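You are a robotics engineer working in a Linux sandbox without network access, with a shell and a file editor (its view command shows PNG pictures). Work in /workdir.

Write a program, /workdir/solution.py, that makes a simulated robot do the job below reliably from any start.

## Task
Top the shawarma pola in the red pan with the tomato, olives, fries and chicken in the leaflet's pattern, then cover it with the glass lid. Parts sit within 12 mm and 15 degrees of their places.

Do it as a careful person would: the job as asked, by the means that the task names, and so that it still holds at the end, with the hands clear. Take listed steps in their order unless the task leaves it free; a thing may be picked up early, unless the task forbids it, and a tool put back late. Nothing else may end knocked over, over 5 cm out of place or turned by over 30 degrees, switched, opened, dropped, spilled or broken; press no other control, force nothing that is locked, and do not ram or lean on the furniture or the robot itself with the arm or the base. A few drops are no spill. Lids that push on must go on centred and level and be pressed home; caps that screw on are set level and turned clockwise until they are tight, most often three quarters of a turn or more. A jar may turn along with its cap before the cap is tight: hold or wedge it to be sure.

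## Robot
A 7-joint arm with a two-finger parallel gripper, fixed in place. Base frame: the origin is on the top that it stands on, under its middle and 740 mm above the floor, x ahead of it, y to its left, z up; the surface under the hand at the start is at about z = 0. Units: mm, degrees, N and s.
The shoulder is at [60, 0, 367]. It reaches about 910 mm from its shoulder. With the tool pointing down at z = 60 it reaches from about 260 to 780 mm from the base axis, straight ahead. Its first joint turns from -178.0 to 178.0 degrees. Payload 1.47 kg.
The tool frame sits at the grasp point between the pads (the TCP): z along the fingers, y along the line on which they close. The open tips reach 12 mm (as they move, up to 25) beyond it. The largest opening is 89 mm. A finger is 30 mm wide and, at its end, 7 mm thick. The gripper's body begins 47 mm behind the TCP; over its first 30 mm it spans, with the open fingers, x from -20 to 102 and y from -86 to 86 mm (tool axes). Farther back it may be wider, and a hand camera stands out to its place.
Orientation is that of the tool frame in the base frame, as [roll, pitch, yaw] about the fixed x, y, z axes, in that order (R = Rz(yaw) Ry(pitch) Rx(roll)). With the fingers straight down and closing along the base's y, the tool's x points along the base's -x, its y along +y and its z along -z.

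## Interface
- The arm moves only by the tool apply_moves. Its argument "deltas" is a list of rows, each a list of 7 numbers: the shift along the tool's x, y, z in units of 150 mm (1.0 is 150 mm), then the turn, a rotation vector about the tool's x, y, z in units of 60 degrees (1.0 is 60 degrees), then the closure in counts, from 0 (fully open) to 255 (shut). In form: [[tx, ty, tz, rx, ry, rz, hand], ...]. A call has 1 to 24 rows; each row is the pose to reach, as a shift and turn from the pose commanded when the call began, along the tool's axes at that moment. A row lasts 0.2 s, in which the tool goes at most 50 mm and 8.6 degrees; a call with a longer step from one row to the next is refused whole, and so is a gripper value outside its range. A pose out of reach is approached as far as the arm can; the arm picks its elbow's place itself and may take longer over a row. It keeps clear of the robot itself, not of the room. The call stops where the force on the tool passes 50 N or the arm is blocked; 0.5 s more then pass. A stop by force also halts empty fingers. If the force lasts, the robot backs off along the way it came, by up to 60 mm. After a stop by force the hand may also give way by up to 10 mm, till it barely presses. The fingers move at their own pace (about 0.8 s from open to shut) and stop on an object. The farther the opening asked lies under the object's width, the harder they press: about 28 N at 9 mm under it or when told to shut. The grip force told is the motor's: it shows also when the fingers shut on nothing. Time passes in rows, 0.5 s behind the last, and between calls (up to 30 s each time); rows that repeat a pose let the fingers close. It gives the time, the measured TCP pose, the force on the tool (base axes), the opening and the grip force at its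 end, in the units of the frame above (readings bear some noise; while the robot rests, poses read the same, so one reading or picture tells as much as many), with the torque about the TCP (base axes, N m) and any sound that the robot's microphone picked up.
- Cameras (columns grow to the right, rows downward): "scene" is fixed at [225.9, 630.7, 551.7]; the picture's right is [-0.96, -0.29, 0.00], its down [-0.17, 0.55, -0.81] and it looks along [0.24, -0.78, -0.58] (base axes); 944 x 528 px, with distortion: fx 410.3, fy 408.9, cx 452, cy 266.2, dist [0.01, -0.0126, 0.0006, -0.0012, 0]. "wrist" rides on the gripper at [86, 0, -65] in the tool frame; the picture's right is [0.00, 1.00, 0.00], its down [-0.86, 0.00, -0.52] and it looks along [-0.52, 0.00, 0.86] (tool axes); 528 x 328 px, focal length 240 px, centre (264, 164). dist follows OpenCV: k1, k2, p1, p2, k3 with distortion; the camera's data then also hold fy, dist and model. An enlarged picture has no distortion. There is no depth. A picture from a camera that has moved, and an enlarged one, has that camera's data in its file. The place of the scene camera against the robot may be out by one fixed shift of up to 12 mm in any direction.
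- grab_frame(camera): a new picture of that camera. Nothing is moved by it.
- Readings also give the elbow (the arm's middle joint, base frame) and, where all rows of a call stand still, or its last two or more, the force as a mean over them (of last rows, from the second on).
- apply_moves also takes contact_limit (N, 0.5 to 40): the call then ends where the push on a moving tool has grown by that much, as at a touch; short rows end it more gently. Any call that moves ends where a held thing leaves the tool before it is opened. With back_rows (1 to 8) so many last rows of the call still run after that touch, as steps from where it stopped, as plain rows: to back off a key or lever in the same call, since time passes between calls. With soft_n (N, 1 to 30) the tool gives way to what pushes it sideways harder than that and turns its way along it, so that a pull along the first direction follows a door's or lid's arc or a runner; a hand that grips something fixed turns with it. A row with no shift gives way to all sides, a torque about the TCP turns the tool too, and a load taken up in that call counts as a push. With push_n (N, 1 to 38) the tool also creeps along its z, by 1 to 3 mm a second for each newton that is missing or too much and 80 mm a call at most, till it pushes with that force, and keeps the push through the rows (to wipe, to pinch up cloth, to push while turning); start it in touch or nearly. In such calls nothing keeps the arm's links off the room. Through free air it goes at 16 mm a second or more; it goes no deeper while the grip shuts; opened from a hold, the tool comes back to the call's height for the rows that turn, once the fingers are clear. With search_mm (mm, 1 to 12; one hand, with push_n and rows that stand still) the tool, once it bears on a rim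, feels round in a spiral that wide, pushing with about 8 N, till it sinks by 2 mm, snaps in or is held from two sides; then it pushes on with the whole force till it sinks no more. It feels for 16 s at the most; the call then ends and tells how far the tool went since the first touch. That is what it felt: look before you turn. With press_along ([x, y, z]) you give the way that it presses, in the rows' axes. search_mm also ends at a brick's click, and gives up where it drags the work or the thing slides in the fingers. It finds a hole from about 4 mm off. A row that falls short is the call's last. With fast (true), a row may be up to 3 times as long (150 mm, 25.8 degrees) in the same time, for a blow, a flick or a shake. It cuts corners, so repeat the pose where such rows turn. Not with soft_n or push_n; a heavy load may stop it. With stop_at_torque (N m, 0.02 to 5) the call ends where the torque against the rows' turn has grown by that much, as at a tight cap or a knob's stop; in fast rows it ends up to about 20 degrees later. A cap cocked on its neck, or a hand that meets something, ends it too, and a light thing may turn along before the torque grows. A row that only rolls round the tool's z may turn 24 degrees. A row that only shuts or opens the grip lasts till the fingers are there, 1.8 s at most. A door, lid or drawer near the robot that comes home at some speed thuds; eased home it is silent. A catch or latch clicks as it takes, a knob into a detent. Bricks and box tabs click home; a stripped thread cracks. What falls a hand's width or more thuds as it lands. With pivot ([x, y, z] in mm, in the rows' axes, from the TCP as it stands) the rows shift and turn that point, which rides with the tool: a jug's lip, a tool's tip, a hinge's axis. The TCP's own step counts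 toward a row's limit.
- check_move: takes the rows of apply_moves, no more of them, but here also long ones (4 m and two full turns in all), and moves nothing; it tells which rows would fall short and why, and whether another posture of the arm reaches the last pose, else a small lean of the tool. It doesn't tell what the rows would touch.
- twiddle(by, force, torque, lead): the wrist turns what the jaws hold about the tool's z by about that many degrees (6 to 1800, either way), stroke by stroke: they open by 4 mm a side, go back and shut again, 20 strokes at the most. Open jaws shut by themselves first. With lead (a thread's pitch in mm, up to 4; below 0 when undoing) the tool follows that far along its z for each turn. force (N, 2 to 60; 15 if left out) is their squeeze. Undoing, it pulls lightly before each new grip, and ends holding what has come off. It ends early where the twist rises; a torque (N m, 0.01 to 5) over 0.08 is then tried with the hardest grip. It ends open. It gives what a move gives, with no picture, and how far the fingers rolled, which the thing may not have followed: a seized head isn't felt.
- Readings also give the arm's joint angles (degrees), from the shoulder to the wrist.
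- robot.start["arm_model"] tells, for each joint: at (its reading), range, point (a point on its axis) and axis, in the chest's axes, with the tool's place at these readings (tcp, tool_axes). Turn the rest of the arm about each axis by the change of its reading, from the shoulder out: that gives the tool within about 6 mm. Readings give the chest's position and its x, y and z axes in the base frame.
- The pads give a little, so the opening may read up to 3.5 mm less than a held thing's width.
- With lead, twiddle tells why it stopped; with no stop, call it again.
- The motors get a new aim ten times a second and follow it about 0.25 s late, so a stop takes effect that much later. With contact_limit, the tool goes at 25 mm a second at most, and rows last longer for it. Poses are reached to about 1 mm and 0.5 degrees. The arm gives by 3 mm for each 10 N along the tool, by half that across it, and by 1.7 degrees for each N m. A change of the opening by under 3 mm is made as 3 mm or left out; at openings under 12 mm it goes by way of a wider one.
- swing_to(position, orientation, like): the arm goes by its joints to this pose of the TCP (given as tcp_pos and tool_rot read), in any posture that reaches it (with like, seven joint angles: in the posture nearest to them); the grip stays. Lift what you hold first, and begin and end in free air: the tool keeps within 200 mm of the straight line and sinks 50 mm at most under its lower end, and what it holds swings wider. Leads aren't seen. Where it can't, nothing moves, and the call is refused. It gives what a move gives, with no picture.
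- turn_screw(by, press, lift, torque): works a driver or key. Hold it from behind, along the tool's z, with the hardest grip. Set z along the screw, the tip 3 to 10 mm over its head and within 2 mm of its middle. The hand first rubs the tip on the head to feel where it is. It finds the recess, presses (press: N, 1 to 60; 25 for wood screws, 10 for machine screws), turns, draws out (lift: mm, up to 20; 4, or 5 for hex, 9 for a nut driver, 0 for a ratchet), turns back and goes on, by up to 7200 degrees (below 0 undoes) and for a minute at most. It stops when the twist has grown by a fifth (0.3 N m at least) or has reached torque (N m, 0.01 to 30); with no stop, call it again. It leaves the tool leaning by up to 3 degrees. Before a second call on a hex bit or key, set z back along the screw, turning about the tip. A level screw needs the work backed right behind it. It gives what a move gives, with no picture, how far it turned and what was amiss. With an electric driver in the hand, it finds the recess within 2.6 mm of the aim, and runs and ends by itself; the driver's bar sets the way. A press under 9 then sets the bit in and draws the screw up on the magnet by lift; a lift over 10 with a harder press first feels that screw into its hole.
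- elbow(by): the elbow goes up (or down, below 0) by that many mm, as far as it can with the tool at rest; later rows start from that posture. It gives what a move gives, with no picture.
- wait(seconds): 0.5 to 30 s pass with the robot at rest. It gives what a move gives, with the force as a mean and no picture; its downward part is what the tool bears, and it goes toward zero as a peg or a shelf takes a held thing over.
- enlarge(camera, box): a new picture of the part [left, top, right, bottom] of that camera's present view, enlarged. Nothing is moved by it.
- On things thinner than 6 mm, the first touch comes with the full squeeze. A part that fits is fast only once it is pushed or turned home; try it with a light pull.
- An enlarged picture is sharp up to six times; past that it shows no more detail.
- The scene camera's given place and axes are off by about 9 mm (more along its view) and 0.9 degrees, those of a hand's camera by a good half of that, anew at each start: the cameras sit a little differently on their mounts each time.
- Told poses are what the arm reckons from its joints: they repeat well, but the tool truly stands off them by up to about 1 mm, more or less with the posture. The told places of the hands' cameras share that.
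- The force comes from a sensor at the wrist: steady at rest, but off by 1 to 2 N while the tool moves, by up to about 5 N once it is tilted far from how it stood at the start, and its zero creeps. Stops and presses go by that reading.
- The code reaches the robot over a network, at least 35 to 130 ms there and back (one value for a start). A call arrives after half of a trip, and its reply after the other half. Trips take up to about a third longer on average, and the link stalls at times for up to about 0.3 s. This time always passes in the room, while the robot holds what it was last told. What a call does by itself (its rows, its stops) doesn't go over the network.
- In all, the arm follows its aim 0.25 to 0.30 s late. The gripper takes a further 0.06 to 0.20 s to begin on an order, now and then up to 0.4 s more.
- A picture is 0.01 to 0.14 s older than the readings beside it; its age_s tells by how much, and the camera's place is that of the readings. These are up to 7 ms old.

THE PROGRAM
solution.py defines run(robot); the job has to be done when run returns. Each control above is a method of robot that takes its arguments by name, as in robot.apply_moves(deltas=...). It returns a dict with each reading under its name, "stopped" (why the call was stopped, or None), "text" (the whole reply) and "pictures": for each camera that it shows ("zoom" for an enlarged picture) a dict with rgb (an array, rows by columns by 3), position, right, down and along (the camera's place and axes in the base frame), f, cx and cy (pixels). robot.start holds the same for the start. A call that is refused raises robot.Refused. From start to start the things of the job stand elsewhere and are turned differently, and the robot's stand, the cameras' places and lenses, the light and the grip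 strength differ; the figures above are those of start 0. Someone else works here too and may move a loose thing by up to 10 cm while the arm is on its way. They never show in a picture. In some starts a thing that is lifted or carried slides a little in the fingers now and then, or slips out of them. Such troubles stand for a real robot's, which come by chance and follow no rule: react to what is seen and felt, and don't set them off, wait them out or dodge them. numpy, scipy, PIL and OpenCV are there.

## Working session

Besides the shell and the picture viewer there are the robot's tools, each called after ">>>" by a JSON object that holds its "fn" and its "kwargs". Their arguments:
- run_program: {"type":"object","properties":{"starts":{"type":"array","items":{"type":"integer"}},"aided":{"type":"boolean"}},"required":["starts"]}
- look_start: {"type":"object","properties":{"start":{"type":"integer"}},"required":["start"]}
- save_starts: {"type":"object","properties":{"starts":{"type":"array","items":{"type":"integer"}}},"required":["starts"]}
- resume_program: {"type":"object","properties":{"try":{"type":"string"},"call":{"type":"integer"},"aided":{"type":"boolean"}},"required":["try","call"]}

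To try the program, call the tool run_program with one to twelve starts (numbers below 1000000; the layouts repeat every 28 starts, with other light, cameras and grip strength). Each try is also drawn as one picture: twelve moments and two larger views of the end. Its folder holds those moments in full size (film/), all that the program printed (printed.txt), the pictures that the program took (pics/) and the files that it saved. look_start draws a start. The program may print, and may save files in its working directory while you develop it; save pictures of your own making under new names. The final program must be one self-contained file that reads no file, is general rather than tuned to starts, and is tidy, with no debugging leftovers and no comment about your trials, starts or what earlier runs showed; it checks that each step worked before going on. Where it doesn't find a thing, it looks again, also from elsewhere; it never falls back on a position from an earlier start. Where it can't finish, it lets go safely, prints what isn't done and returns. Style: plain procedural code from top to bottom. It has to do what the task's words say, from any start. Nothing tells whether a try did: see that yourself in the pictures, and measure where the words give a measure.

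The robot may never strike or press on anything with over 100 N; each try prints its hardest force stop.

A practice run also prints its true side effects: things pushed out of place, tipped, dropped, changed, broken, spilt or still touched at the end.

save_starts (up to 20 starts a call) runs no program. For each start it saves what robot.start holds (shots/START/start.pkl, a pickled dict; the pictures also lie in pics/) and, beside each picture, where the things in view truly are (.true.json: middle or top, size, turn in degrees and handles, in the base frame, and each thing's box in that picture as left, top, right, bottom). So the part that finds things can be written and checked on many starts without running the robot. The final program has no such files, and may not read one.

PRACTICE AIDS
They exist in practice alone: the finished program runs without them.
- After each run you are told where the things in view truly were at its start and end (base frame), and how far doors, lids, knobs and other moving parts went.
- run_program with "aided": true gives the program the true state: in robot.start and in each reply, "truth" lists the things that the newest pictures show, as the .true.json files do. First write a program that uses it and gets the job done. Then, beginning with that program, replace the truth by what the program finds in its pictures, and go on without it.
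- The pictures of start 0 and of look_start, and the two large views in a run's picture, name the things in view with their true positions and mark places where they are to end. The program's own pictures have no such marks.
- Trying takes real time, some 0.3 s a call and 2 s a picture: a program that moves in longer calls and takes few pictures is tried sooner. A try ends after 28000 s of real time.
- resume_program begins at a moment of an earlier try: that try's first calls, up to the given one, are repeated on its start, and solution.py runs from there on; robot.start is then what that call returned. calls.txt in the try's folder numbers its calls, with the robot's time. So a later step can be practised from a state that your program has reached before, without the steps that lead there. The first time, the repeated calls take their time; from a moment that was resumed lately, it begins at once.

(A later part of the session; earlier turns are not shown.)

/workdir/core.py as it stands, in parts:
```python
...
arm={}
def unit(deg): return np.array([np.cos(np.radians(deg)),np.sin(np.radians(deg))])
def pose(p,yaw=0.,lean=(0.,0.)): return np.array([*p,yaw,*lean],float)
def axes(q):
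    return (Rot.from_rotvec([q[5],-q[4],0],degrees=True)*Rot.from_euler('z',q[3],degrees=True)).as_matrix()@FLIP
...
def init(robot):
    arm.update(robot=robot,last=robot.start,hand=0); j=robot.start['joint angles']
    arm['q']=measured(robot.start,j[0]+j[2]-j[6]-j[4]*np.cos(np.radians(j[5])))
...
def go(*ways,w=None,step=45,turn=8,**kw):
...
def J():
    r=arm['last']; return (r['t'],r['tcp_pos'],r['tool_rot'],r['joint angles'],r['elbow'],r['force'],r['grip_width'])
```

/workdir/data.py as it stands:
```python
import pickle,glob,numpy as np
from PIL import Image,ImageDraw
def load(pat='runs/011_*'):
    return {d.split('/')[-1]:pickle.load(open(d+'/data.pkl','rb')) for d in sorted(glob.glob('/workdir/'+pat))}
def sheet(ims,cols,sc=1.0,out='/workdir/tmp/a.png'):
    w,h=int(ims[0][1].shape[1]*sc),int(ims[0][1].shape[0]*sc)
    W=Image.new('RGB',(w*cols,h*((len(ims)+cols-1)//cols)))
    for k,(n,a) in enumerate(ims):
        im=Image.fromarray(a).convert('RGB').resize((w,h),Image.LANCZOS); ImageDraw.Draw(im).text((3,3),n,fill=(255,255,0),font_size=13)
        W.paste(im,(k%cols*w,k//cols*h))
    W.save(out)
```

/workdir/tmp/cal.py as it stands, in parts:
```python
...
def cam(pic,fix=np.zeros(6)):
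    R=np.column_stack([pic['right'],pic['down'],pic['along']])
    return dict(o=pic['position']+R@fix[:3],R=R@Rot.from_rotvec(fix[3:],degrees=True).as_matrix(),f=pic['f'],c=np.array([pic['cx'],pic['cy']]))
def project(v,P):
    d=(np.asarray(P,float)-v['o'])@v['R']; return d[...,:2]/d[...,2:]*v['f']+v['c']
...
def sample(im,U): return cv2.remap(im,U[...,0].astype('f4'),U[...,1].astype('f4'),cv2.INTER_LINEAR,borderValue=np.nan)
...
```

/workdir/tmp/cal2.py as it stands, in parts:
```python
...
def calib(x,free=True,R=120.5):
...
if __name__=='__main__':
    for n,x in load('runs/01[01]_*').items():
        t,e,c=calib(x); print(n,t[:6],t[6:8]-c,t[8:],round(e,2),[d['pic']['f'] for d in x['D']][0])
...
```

View /workdir/tmp/a.png

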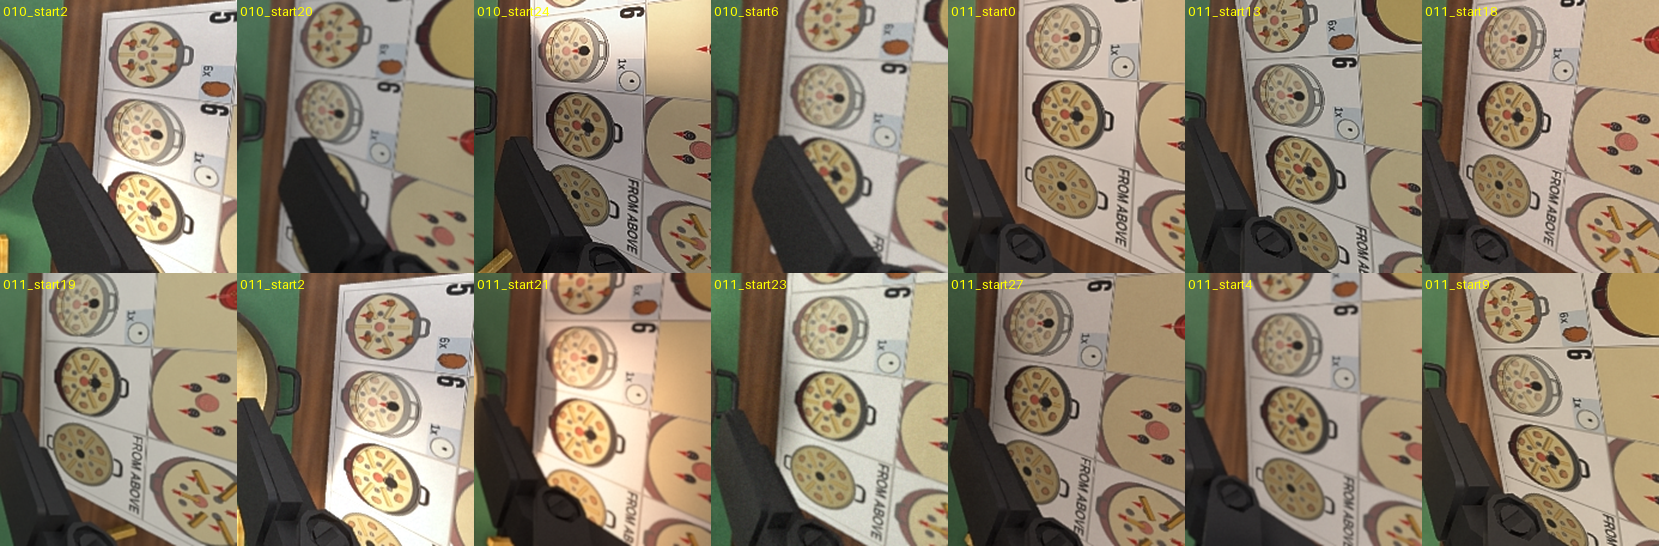

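```bash
cd /workdir && cat > tmp/col.py <<'EOF'
import sys; sys.path.insert(0,'/workdir'); sys.path.insert(0,'/workdir/tmp')
from cal2 import *
import pickle
X=load('runs/01[01]_*'); FIX={n:calib(x,False,120.6)[0][:6] for n,x in X.items()}
pickle.dump(FIX,open('/workdir/tmp/fix.pkl','wb'))
rng=np.random.default_rng(0); S={}
def add(k,n,a): S.setdefault(k,[]).append((n,a))
for n,x in X.items():
    for d in x['D']:
        if d['tag'] not in('S1','S2','P1','P3','odd','tomato'): continue
        v=cam(d['pic'],FIX[n]); im=cv2.GaussianBlur(d['pic']['rgb'].astype('f4'),(0,0),.8); L=np.log(im+4)
        g=(im[...,1]>im[...,0]*1.15)&(im[...,1]>im[...,2]*1.1)
        if g.mean()<.03: continue
        ref=np.median(L[g],0)
        if d['tag'] in('S1','S2'): print(n,d['tag'],np.exp(ref)-4,ref[0]-ref[1],ref[2]-ref[1])
        def take(k,P):
            U=project(v,P); ok=(U[:,0]>2)&(U[:,0]<525)&(U[:,1]>2)&(U[:,1]<195)
            if ok.any(): add(k,n,sample(L,U[ok][None])[0]-ref)
        add('mat',n,L[g][rng.integers(0,g.sum(),200)]-ref)
        for t in x['start']:
            c=np.array(t['centre']); R=Rot.from_euler('z',t['yaw'],degrees=True); u=rng.uniform(-1,1,(40,3))
            if t['name'][0]=='f': take('fry',c+R.apply(u*[28,3,3]))
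            if t['name'][0]=='c': take('chicken',c+R.apply(u*[11,7,4]))
            if t['name'][0]=='o': a=u[:,0]*np.pi; take('olive',c+np.c_[6.5*np.cos(a),6.5*np.sin(a),0*a+3])
            if t['name'][0]=='r': u=rng.uniform(-1,1,(200,3)); take('pola',c+u*[75,75,0]+[0,0,-8])
        take('wood',np.c_[rng.uniform(200,700,100),rng.uniform(143,158,100),np.zeros(100)]) if '_start2' !=n[-7:] else 0
        take('wood',np.c_[rng.uniform(170,260,100),rng.uniform(-450,-290,100),np.zeros(100)])
        take('floor',np.c_[rng.uniform(200,700,100),rng.uniform(190,250,100),np.zeros(100)])
        if d['tag']=='tomato':
            m=(im[...,0]>2.5*im[...,1])&(im[...,0]>100); add('tomato',n,L[m][::5]-ref)
pickle.dump(S,open('/workdir/tmp/col.pkl','wb'))
col=dict(mat=(0,160,0),fry=(255,200,0),chicken=(255,90,90),olive=(0,0,0),pola=(0,200,255),wood=(110,50,0),floor=(150,150,150),tomato=(255,0,255))
W=np.full((900,1800,3),255,np.uint8)
for k,l in S.items():
    a=np.vstack([b for _,b in l]); rg=a[:,0]-a[:,1]; gb=a[:,1]-a[:,2]
    print(k,len(a),'rg',np.percentile(rg,[2,50,98]),'gb',np.percentile(gb,[2,50,98]),'G',np.percentile(a[:,1],[2,50,98]),'R',np.percentile(a[:,0],[2,50,98]))
    for p,q,r in zip(rg,gb,a[:,1]):
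        cv2.circle(W,(int(100+p*400),int(500-q*500)),1,col[k],-1); cv2.circle(W,(int(1000+p*400),int(450-r*280)),1,col[k],-1)
for t in np.arange(0,2,.25): cv2.putText(W,str(t),(int(100+t*400),890),0,.5,(0,0,0)); cv2.putText(W,str(t),(int(1000+t*400),890),0,.5,(0,0,0))
for t in np.arange(-1.5,1.6,.25): cv2.putText(W,str(t),(5,int(500-t*500)),0,.5,(0,0,0)); cv2.putText(W,str(t),(900,int(450-t*280)),0,.5,(0,0,0))
Image.fromarray(W).save('/workdir/tmp/a.png')
EOF
python3 tmp/col.py
```

```text
010_start2 S1 [ 73.08 108.27  75.8 ] -0.37605953 -0.34145117
010_start2 S2 [ 83.02 122.95  91.66] -0.37764025 -0.28299522
010_start20 S1 [65.72 97.7  73.42] -0.37752533 -0.27283382
010_start20 S2 [ 73.29 105.48  82.39] -0.34818363 -0.23688316
010_start24 S1 [52.2  77.95 57.74] -0.37726974 -0.28318977
010_start24 S2 [69.42 95.4  71.69] -0.3029542 -0.27253294
010_start6 S1 [52.92 80.68 57.23] -0.39730883 -0.32429934
010_start6 S2 [ 68.82 101.11  74.69] -0.36706686 -0.28956652
011_start0 S1 [ 75.8  103.43  69.5 ] -0.2972746 -0.37950993
011_start0 S2 [ 89.38 114.65  82.38] -0.23954487 -0.31741953
011_start13 S1 [61.74 92.02 66.93] -0.37889385 -0.30290604
011_start13 S2 [69.46 98.79 75.24] -0.3360324 -0.26025152
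011_start18 S1 [66.08 92.25 62.95] -0.31733942 -0.36296463
011_start18 S2 [75.11 99.72 72.09] -0.27086163 -0.30971622
011_start19 S1 [57.9  86.84 61.04] -0.38362598 -0.3341279
011_start19 S2 [ 77.37 110.17  81.94] -0.33862734 -0.28406668
011_start2 S1 [ 72.71 107.83  75.31] -0.3769188 -0.34362507
011_start2 S2 [ 83.12 122.89  92.21] -0.3759985 -0.27673435
011_start21 S1 [66.46 87.22 56.68] -0.2582097 -0.40757084
011_start21 S2 [ 77.57 101.26  67.1 ] -0.25505638 -0.39240456
011_start23 S1 [46.63 72.78 49.5 ] -0.41636753 -0.36138892
011_start23 S2 [ 82.27 119.2   85.03] -0.35631466 -0.32481575
011_start27 S1 [57.71 81.06 56.31] -0.32090855 -0.34376574
011_start27 S2 [59.39 78.19 57.44] -0.25965834 -0.29097462
011_start4 S1 [ 70.75 100.14  70.35] -0.33149433 -0.33688784
011_start4 S2 [ 80.03 107.79  79.59] -0.2854061 -0.29062223
011_start9 S1 [63.4  90.96 61.98] -0.3429184 -0.3640952
011_start9 S2 [ 78.76 109.68  76.7 ] -0.3174777 -0.34260607
mat 18200 rg [-0.08 -0.    0.17] gb [-0.1  -0.    0.09] G [-0.58 -0.    0.24] R [-0.56 -0.    0.26]
pola 2580 rg [0.39 0.45 0.53] gb [-0.13  0.04  0.16] G [0.14 0.48 0.86] R [0.6  0.94 1.3 ]
fry 6040 rg [0.54 0.63 0.72] gb [0.25 0.45 0.71] G [-0.38  0.36  0.64] R [0.23 0.99 1.24]
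chicken 6673 rg [0.63 0.77 0.9 ] gb [-0.03  0.11  0.27] G [-0.38  0.08  0.48] R [0.43 0.86 1.16]
olive 5667 rg [0.22 0.5  0.67] gb [-0.45 -0.36 -0.12] G [-1.23 -0.76 -0.26] R [-0.76 -0.3   0.28]
wood 3503 rg [0.6  0.74 0.81] gb [-0.17  0.01  0.15] G [-0.74 -0.27  0.3 ] R [-0.01  0.46  0.92]
floor 2270 rg [0.34 0.4  0.46] gb [-0.37 -0.3  -0.23] G [0.2  0.44 0.91] R [0.57 0.83 1.33]
tomato 5989 rg [1.22 1.45 1.68] gb [-0.26 -0.09  0.39] G [-1.13 -0.88 -0.45] R [0.29 0.55 0.98]
```

View /workdir/tmp/a.png

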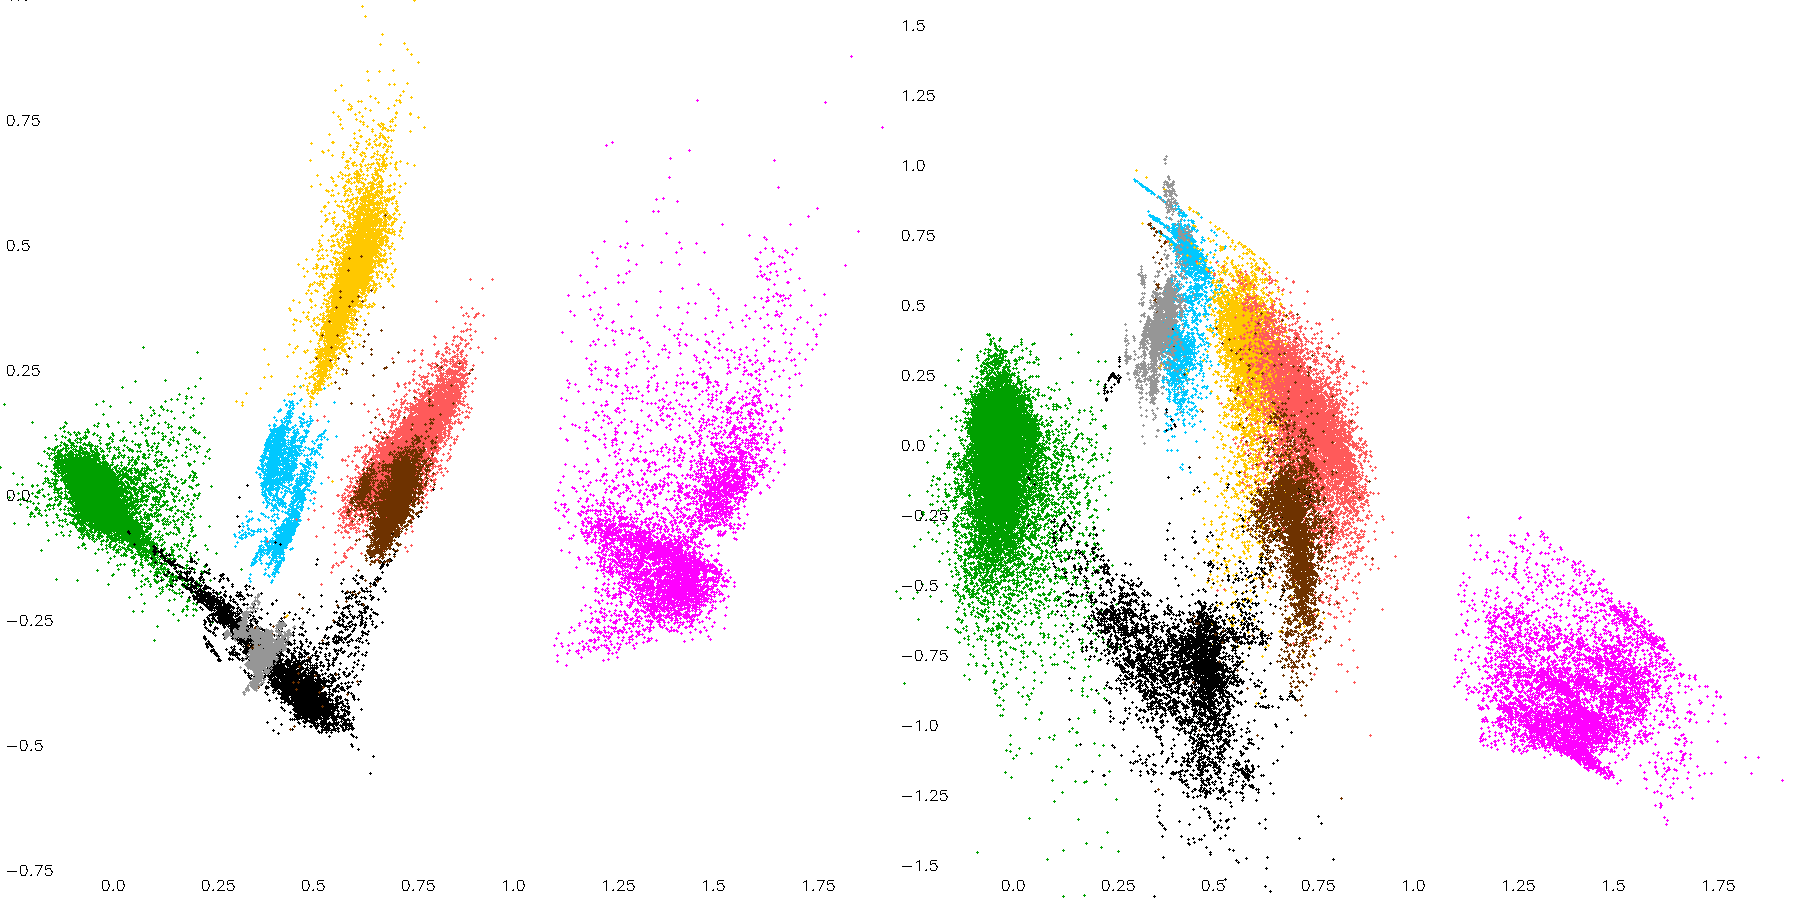

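```bash
cd /workdir && cat > tmp/chv.py <<'EOF'
import sys; sys.path.insert(0,'/workdir'); sys.path.insert(0,'/workdir/tmp')
from cal import *
import pickle
X=load('runs/011_*'); FIX=pickle.load(open('tmp/fix.pkl','rb'))
ims=[]
for n,x in X.items():
    for d in x['D']:
        if d['tag'] not in('chZ','oddZ','odd2Z'): continue
        v=cam(d['pic'],FIX[n])
        for t in x['start']:
            if t['name'][0]!='c': continue
            u=project(v,t['centre'])
            if not(60<u[0]<468 and 60<u[1]<268): continue
            g=np.arange(-24,24,.24); a,b=np.meshgrid(g,-g)
            P=np.array(t['centre'])+Rot.from_euler('z',t['yaw'],degrees=True).apply(np.c_[a.ravel(),b.ravel(),0*a.ravel()+2])
            im=cv2.remap(d['pic']['rgb'],project(v,P).reshape(200,200,2).astype('f4'),None,cv2.INTER_LINEAR)
            e=Rot.from_euler('z',-t['yaw'],degrees=True).apply(v['o']-t['centre'])
            ims.append((f"{n[9:]} {d['tag']} t{t['tilt']} az{np.degrees(np.arctan2(e[1],e[0])):.0f} {np.degrees(np.arctan2(np.hypot(e[0],e[1]),e[2])):.0f}",im))
sheet(ims,8); print(len(ims))
EOF
python3 tmp/chv.py
```

```text
32
```

View /workdir/tmp/a.png

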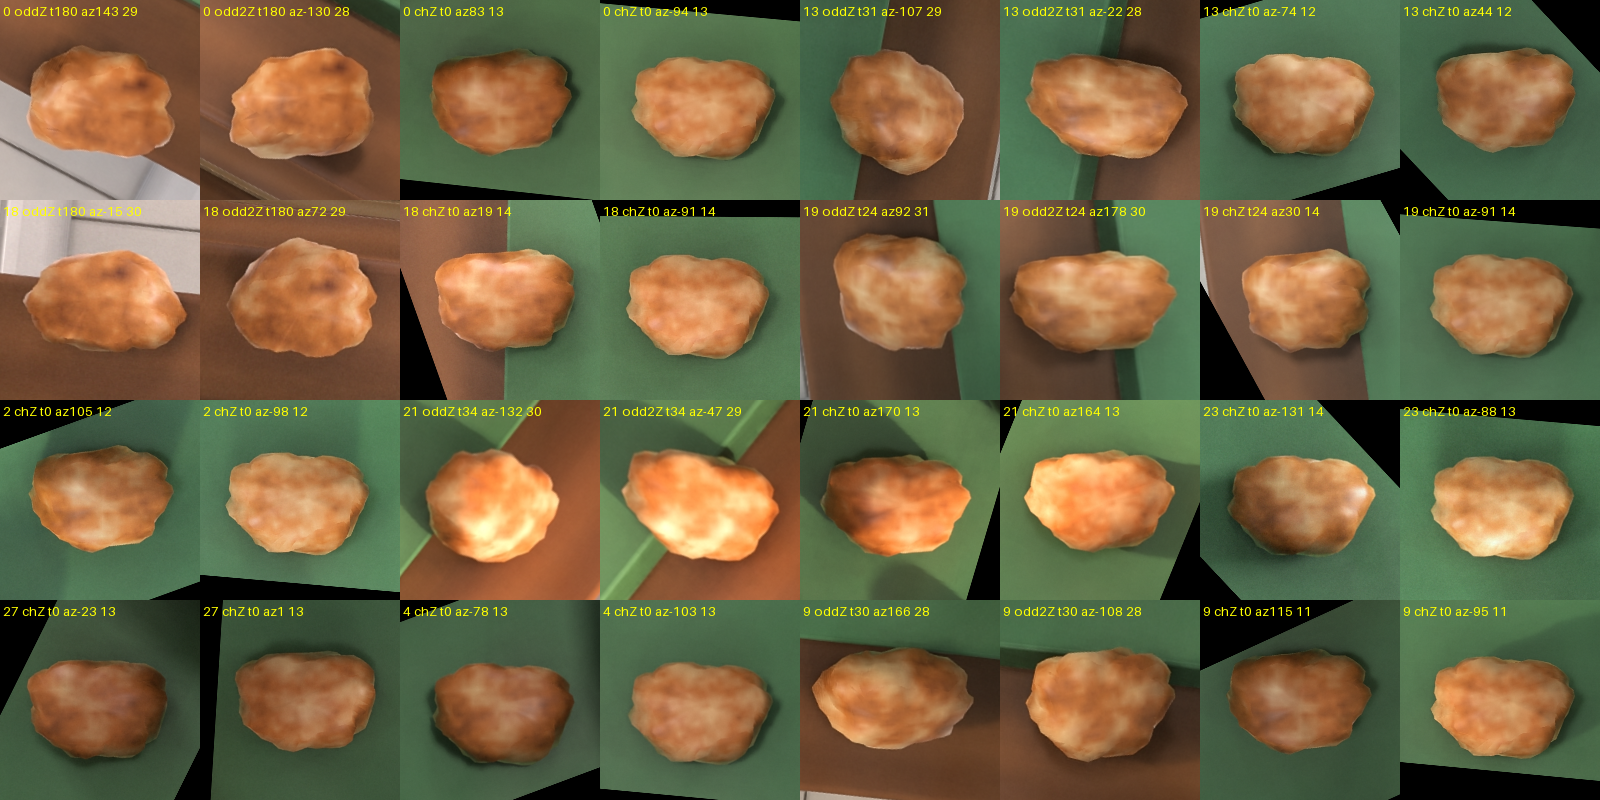

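```bash
cd /workdir
cat > tmp/o1.py <<'EOF'
import sys; sys.path.insert(0,'/workdir'); sys.path.insert(0,'/workdir/tmp')
from cal import *
import pickle
X=load('runs/011_*'); FIX=pickle.load(open('tmp/fix.pkl','rb'))
ims=[]
for n,x in X.items():
    ims+=[(n+d['tag'],d['pic']['rgb']) for d in x['D'] if d['tag']=='tomatoZ']
x=X['011_start4']
ims+=[('4'+d['tag'],d['pic']['rgb']) for d in x['D'] if d['tag'] in('S1','odd','odd2')]
sheet(ims,4,.8)
print([ (t['name'],t['centre'],t['yaw'],t['tilt']) for t in x['start']])
EOF
python3 tmp/o1.py
```

```text
[('red nonstick pan', [553.0, -45.0, 38.0], -180.0, 0), ('glass lid', [898.0, -85.0, 40.0], -4.0, 0), ('french fry', [294.0, -362.0, 6.0], 172.0, 0), ('chicken piece', [393.0, -75.0, 18.0], -1.0, 0), ('olive ring', [389.0, 139.0, 9.0], -178.0, 90), ('french fry', [223.0, -180.0, 16.0], -175.0, 0), ('chicken piece', [273.0, -43.0, 18.0], 165.0, 0), ('olive ring', [402.0, -14.0, 15.0], 64.0, 0), ('french fry', [328.0, -138.0, 16.0], -179.0, 0), ('chicken piece', [198.0, -43.0, 18.0], 176.0, 0), ('olive ring', [334.0, 89.0, 15.0], -10.0, 0), ('french fry', [223.0, -138.0, 16.0], -177.0, 0), ('chicken piece', [379.0, 30.0, 18.0], -168.0, 0), ('olive ring', [263.0, 82.0, 15.0], 0.0, 0), ('french fry', [332.0, -41.0, 16.0], 48.0, 0), ('chicken piece', [273.0, 11.0, 18.0], -178.0, 0)]
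```

View /workdir/tmp/a.png

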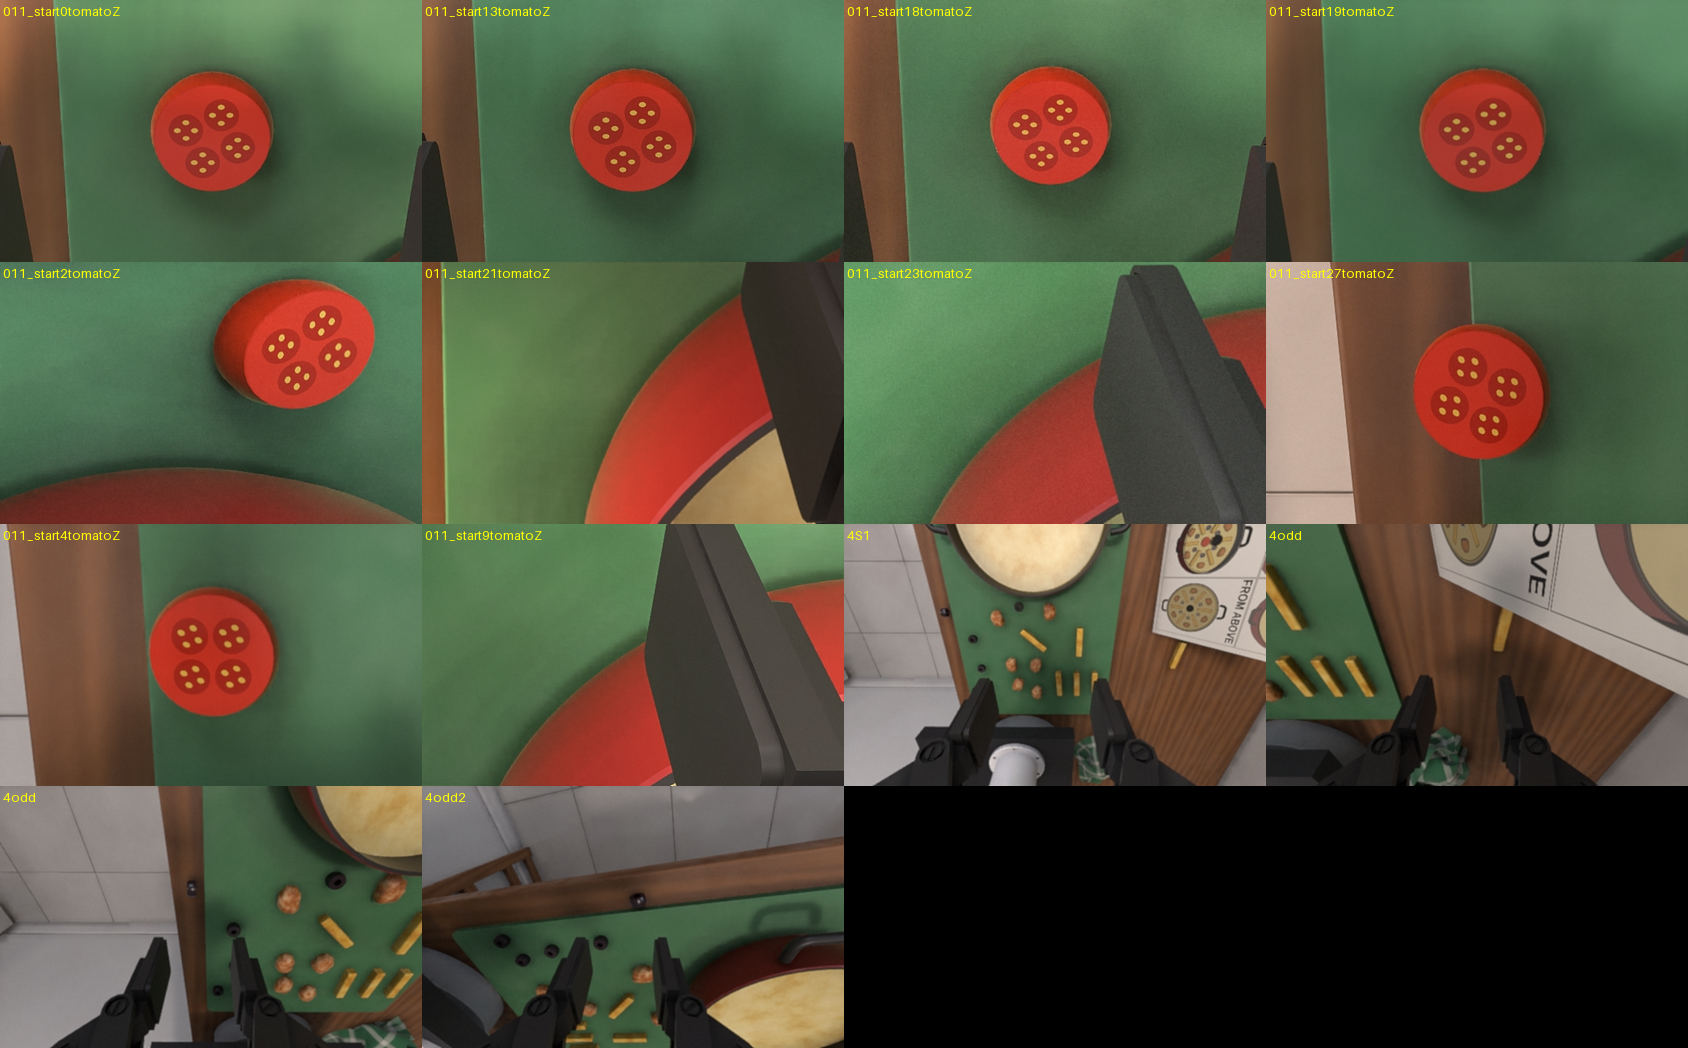

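```bash
cd /workdir && cp core.py solution.py && cat >> solution.py <<'EOF'
def zoom(robot,camera,pic,P,half,D,tag):
    d=np.array(P)-pic['position']; z=d@pic['along']; u=np.array([d@pic['right'],d@pic['down']])/z*pic['f']+[pic['cx'],pic['cy']]
    H,W=pic['rgb'].shape[:2]; h=half*pic['f']/z; w=h*W/H
    l=int(np.clip(u[0]-w,0,W-2*w)); t=int(np.clip(u[1]-h,0,H-2*h))
    r=robot.enlarge(camera=camera,box=[l,t,int(l+2*w),int(t+2*h)]); D.append(dict(tag=tag,pic=r['pictures']['zoom'],truth=r.get('truth')))
def run(robot):
    init(robot); D=[]; T=robot.start['truth']; T=T['things'] if isinstance(T,dict) else T
    pan=np.array(T[0]['centre']); lid=np.array(T[1]['centre'])
    def shot(tag):
        r=robot.grab_frame(camera='wrist'); D.append(dict(tag=tag,pic=r['pictures']['wrist'],truth=r.get('truth'),read=arm['last'])); return D[-1]['pic']
    sc=robot.start['pictures']['scene']
    zoom(robot,'scene',sc,lid,110,D,'slid'); zoom(robot,'scene',sc,[735,75,15],60,D,'stom')
    F=dict(fast=True,step=70,turn=16); q=arm['q']
    go(pose([q[0],q[1],max(q[2],340)],q[3]),pose([450,-60,360],q[3]/2),pose([400,-80,320],0,[6,0]),w=89,**F); shot('S1')
    go(pose([600,-60,340],0,[25,0]),**F); shot('S2')
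    for yaw,h,lean,off in((80,240,5,70),(0,230,10,50),(-80,300,5,120)):
        q=pose([0,0,0],yaw,unit(yaw)*lean); c=np.r_[pan[:2]+unit(yaw)*off,h+30]; q[:3]=c-axes(q)@[86,0,-65]; go(q,**F); shot('C')
    go(pose([600,-45,200],0,[30,0]),**F)
    go(pose([lid[0]-200,lid[1],125],0,[75,0]),**F); p=shot('knob'); print(J()); zoom(robot,'wrist',p,lid+[0,0,20],35,D,'knobZ'); zoom(robot,'wrist',p,lid+[-115,0,-20],35,D,'rimZ')
    go(pose([lid[0]-40,lid[1],135],0,[45,0]),**F); p=shot('knob2'); print(J()); zoom(robot,'wrist',p,lid+[0,0,20],35,D,'knob2Z')
    go(pose([lid[0]-200,lid[1],180],0,[20,0]),pose([640,50,110],0,[50,0]),**F); p=shot('tom'); print(J()); zoom(robot,'wrist',p,[740,75,15],45,D,'tomZ')
    pickle.dump(dict(D=D,start=T),open('data.pkl','wb'))
EOF
```

```text
(no output)
```

>>> {"fn": "run_program", "kwargs": {"starts": [0], "aided": true}}

```text
start 0: the program ran to its end; ended at 20 s after 24 calls; force stops 0; side effects: none; picture: runs/014_start0/film.png
truly, at the start (base frame, mm): red nonstick pan middle [553.0, -45.0, 38.0], turned -180.0 degrees; glass lid middle [843.0, -108.0, 40.0], turned 91.0 degrees; french fry middle [290.0, -327.0, 6.0], turned 123.0 degrees; chicken piece middle [383.0, 1.0, 18.0], turned -154.0 degrees; olive ring middle [413.0, 70.0, 15.0], turned 0.0 degrees; french fry middle [223.0, -180.0, 16.0], turned -175.0 degrees; chicken piece middle [273.0, -43.0, 18.0], turned 165.0 degrees; olive ring middle [362.0, -50.0, 15.0], turned -62.0 degrees; french fry middle [328.0, -138.0, 16.0], turned -179.0 degrees; chicken piece middle [198.0, -43.0, 18.0], turned 176.0 degrees; olive ring middle [313.0, 70.0, 15.0], turned 0.0 degrees; french fry middle [237.0, -144.0, 16.0], turned 177.0 degrees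; chicken piece middle [271.0, 157.0, 8.0], turned -152.0 degrees; olive ring middle [250.0, 71.0, 15.0], turned 160.0 degrees; french fry middle [328.0, -96.0, 16.0], turned -176.0 degrees; chicken piece middle [273.0, 11.0, 18.0], turned -178.0 degrees
truly, at the end (base frame, mm): red nonstick pan middle [553.0, -45.0, 38.0], turned -180.0 degrees; glass lid middle [843.0, -108.0, 40.0], turned 91.0 degrees; french fry middle [290.0, -327.0, 6.0], turned 123.0 degrees; chicken piece middle [383.0, 1.0, 18.0], turned -154.0 degrees; olive ring middle [413.0, 70.0, 15.0], turned 0.0 degrees; french fry middle [223.0, -180.0, 16.0], turned -175.0 degrees; chicken piece middle [273.0, -43.0, 18.0], turned 165.0 degrees; olive ring middle [362.0, -50.0, 15.0], turned -62.0 degrees; french fry middle [328.0, -138.0, 16.0], turned -179.0 degrees; chicken piece middle [198.0, -43.0, 18.0], turned 176.0 degrees; olive ring middle [313.0, 70.0, 15.0], turned 0.0 degrees; french fry middle [237.0, -144.0, 16.0], turned 177.0 degrees; chicken piece middle [271.0, 157.0, 8.0], turned -152.0 degrees; olive ring middle [250.0, 71.0, 15.0], turned 160.0 degrees; french fry middle [328.0, -96.0, 16.0], turned -176.0 degrees; chicken piece middle [273.0, 11.0, 18.0], turned -178.0 degrees
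(15.5, [643.6, -108.4, 127.2], [179.8, -74.7, 0.1], [-42.6, 65.3, 26.0, 124.2, -21.9, -70.5, -25.3], [285.9, -177.0, 446.0], [0.5, -1.6, 3.5], 88.9)
(17.1, [803.7, -106.9, 135.0], [-179.7, -45.3, -0.1], [-20.3, 55.1, 16.0, 91.7, 7.9, -10.1, -24.7], [318.0, -80.1, 493.1], [-0.1, -0.5, 2.5], 88.9)
(19.4, [639.9, 49.4, 109.5], [179.8, -49.9, 0.2], [-2.3, 44.2, 12.9, 131.2, 15.3, -46.4, -13.3], [300.9, 2.0, 541.1], [-0.1, -1.1, 2.1], 88.9)
```

```bash
cd /workdir && python3 -c "
from data import *
x=load('runs/014_*')['014_start0']
sheet([(d['tag'],d['pic']['rgb']) for d in x['D'] if d['tag'] not in('S1','S2','C')],3,.6)
print([(d['tag'],d['pic']['rgb'].shape,d['pic']['f'],d['pic']['position'].round(0)) for d in x['D']])
"; ls runs/014_start0; cat runs/014_start0/calls.txt | head -30
```

```text
[('slid', (523, 944, 3), 2433.0, array([226., 631., 552.])), ('stom', (523, 944, 3), 3817.9, array([226., 631., 552.])), ('S1', (328, 528, 3), 239.5, array([479., -80., 393.])), ('S2', (328, 528, 3), 239.5, array([651., -60., 435.])), ('C', (328, 528, 3), 239.5, array([564.,  23., 269.])), ('C', (328, 528, 3), 239.5, array([603., -45., 260.])), ('C', (328, 528, 3), 239.5, array([ 573., -164.,  329.])), ('knob', (328, 528, 3), 239.5, array([ 602., -109.,  225.])), ('knobZ', (328, 528, 3), 1345.5, array([ 602., -109.,  226.])), ('rimZ', (328, 528, 3), 1106.6, array([ 602., -109.,  226.])), ('knob2', (328, 528, 3), 239.5, array([ 818., -109.,  243.])), ('knob2Z', (328, 528, 3), 860.4, array([ 818., -109.,  243.])), ('tom', (328, 528, 3), 239.5, array([646.,  50., 218.])), ('tomZ', (328, 528, 3), 810.8, array([646.,  50., 218.]))]
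calls.txt
data.pkl
film
film.png
pics
printed.txt
solution.py
1 0.1 s enlarge
2 0.2 s enlarge
3 2.8 s apply_moves
4 4.0 s apply_moves
5 4.1 s grab_frame
6 5.4 s apply_moves
7 5.5 s grab_frame
8 7.3 s apply_moves
9 7.4 s grab_frame
10 9.3 s apply_moves
11 9.4 s grab_frame
12 11.4 s apply_moves
13 11.5 s grab_frame
14 13.4 s apply_moves
15 15.5 s apply_moves
16 15.6 s grab_frame
17 15.7 s enlarge
18 15.8 s enlarge
19 17.1 s apply_moves
20 17.2 s grab_frame
21 17.3 s enlarge
22 19.4 s apply_moves
23 19.5 s grab_frame
24 19.6 s enlarge
```

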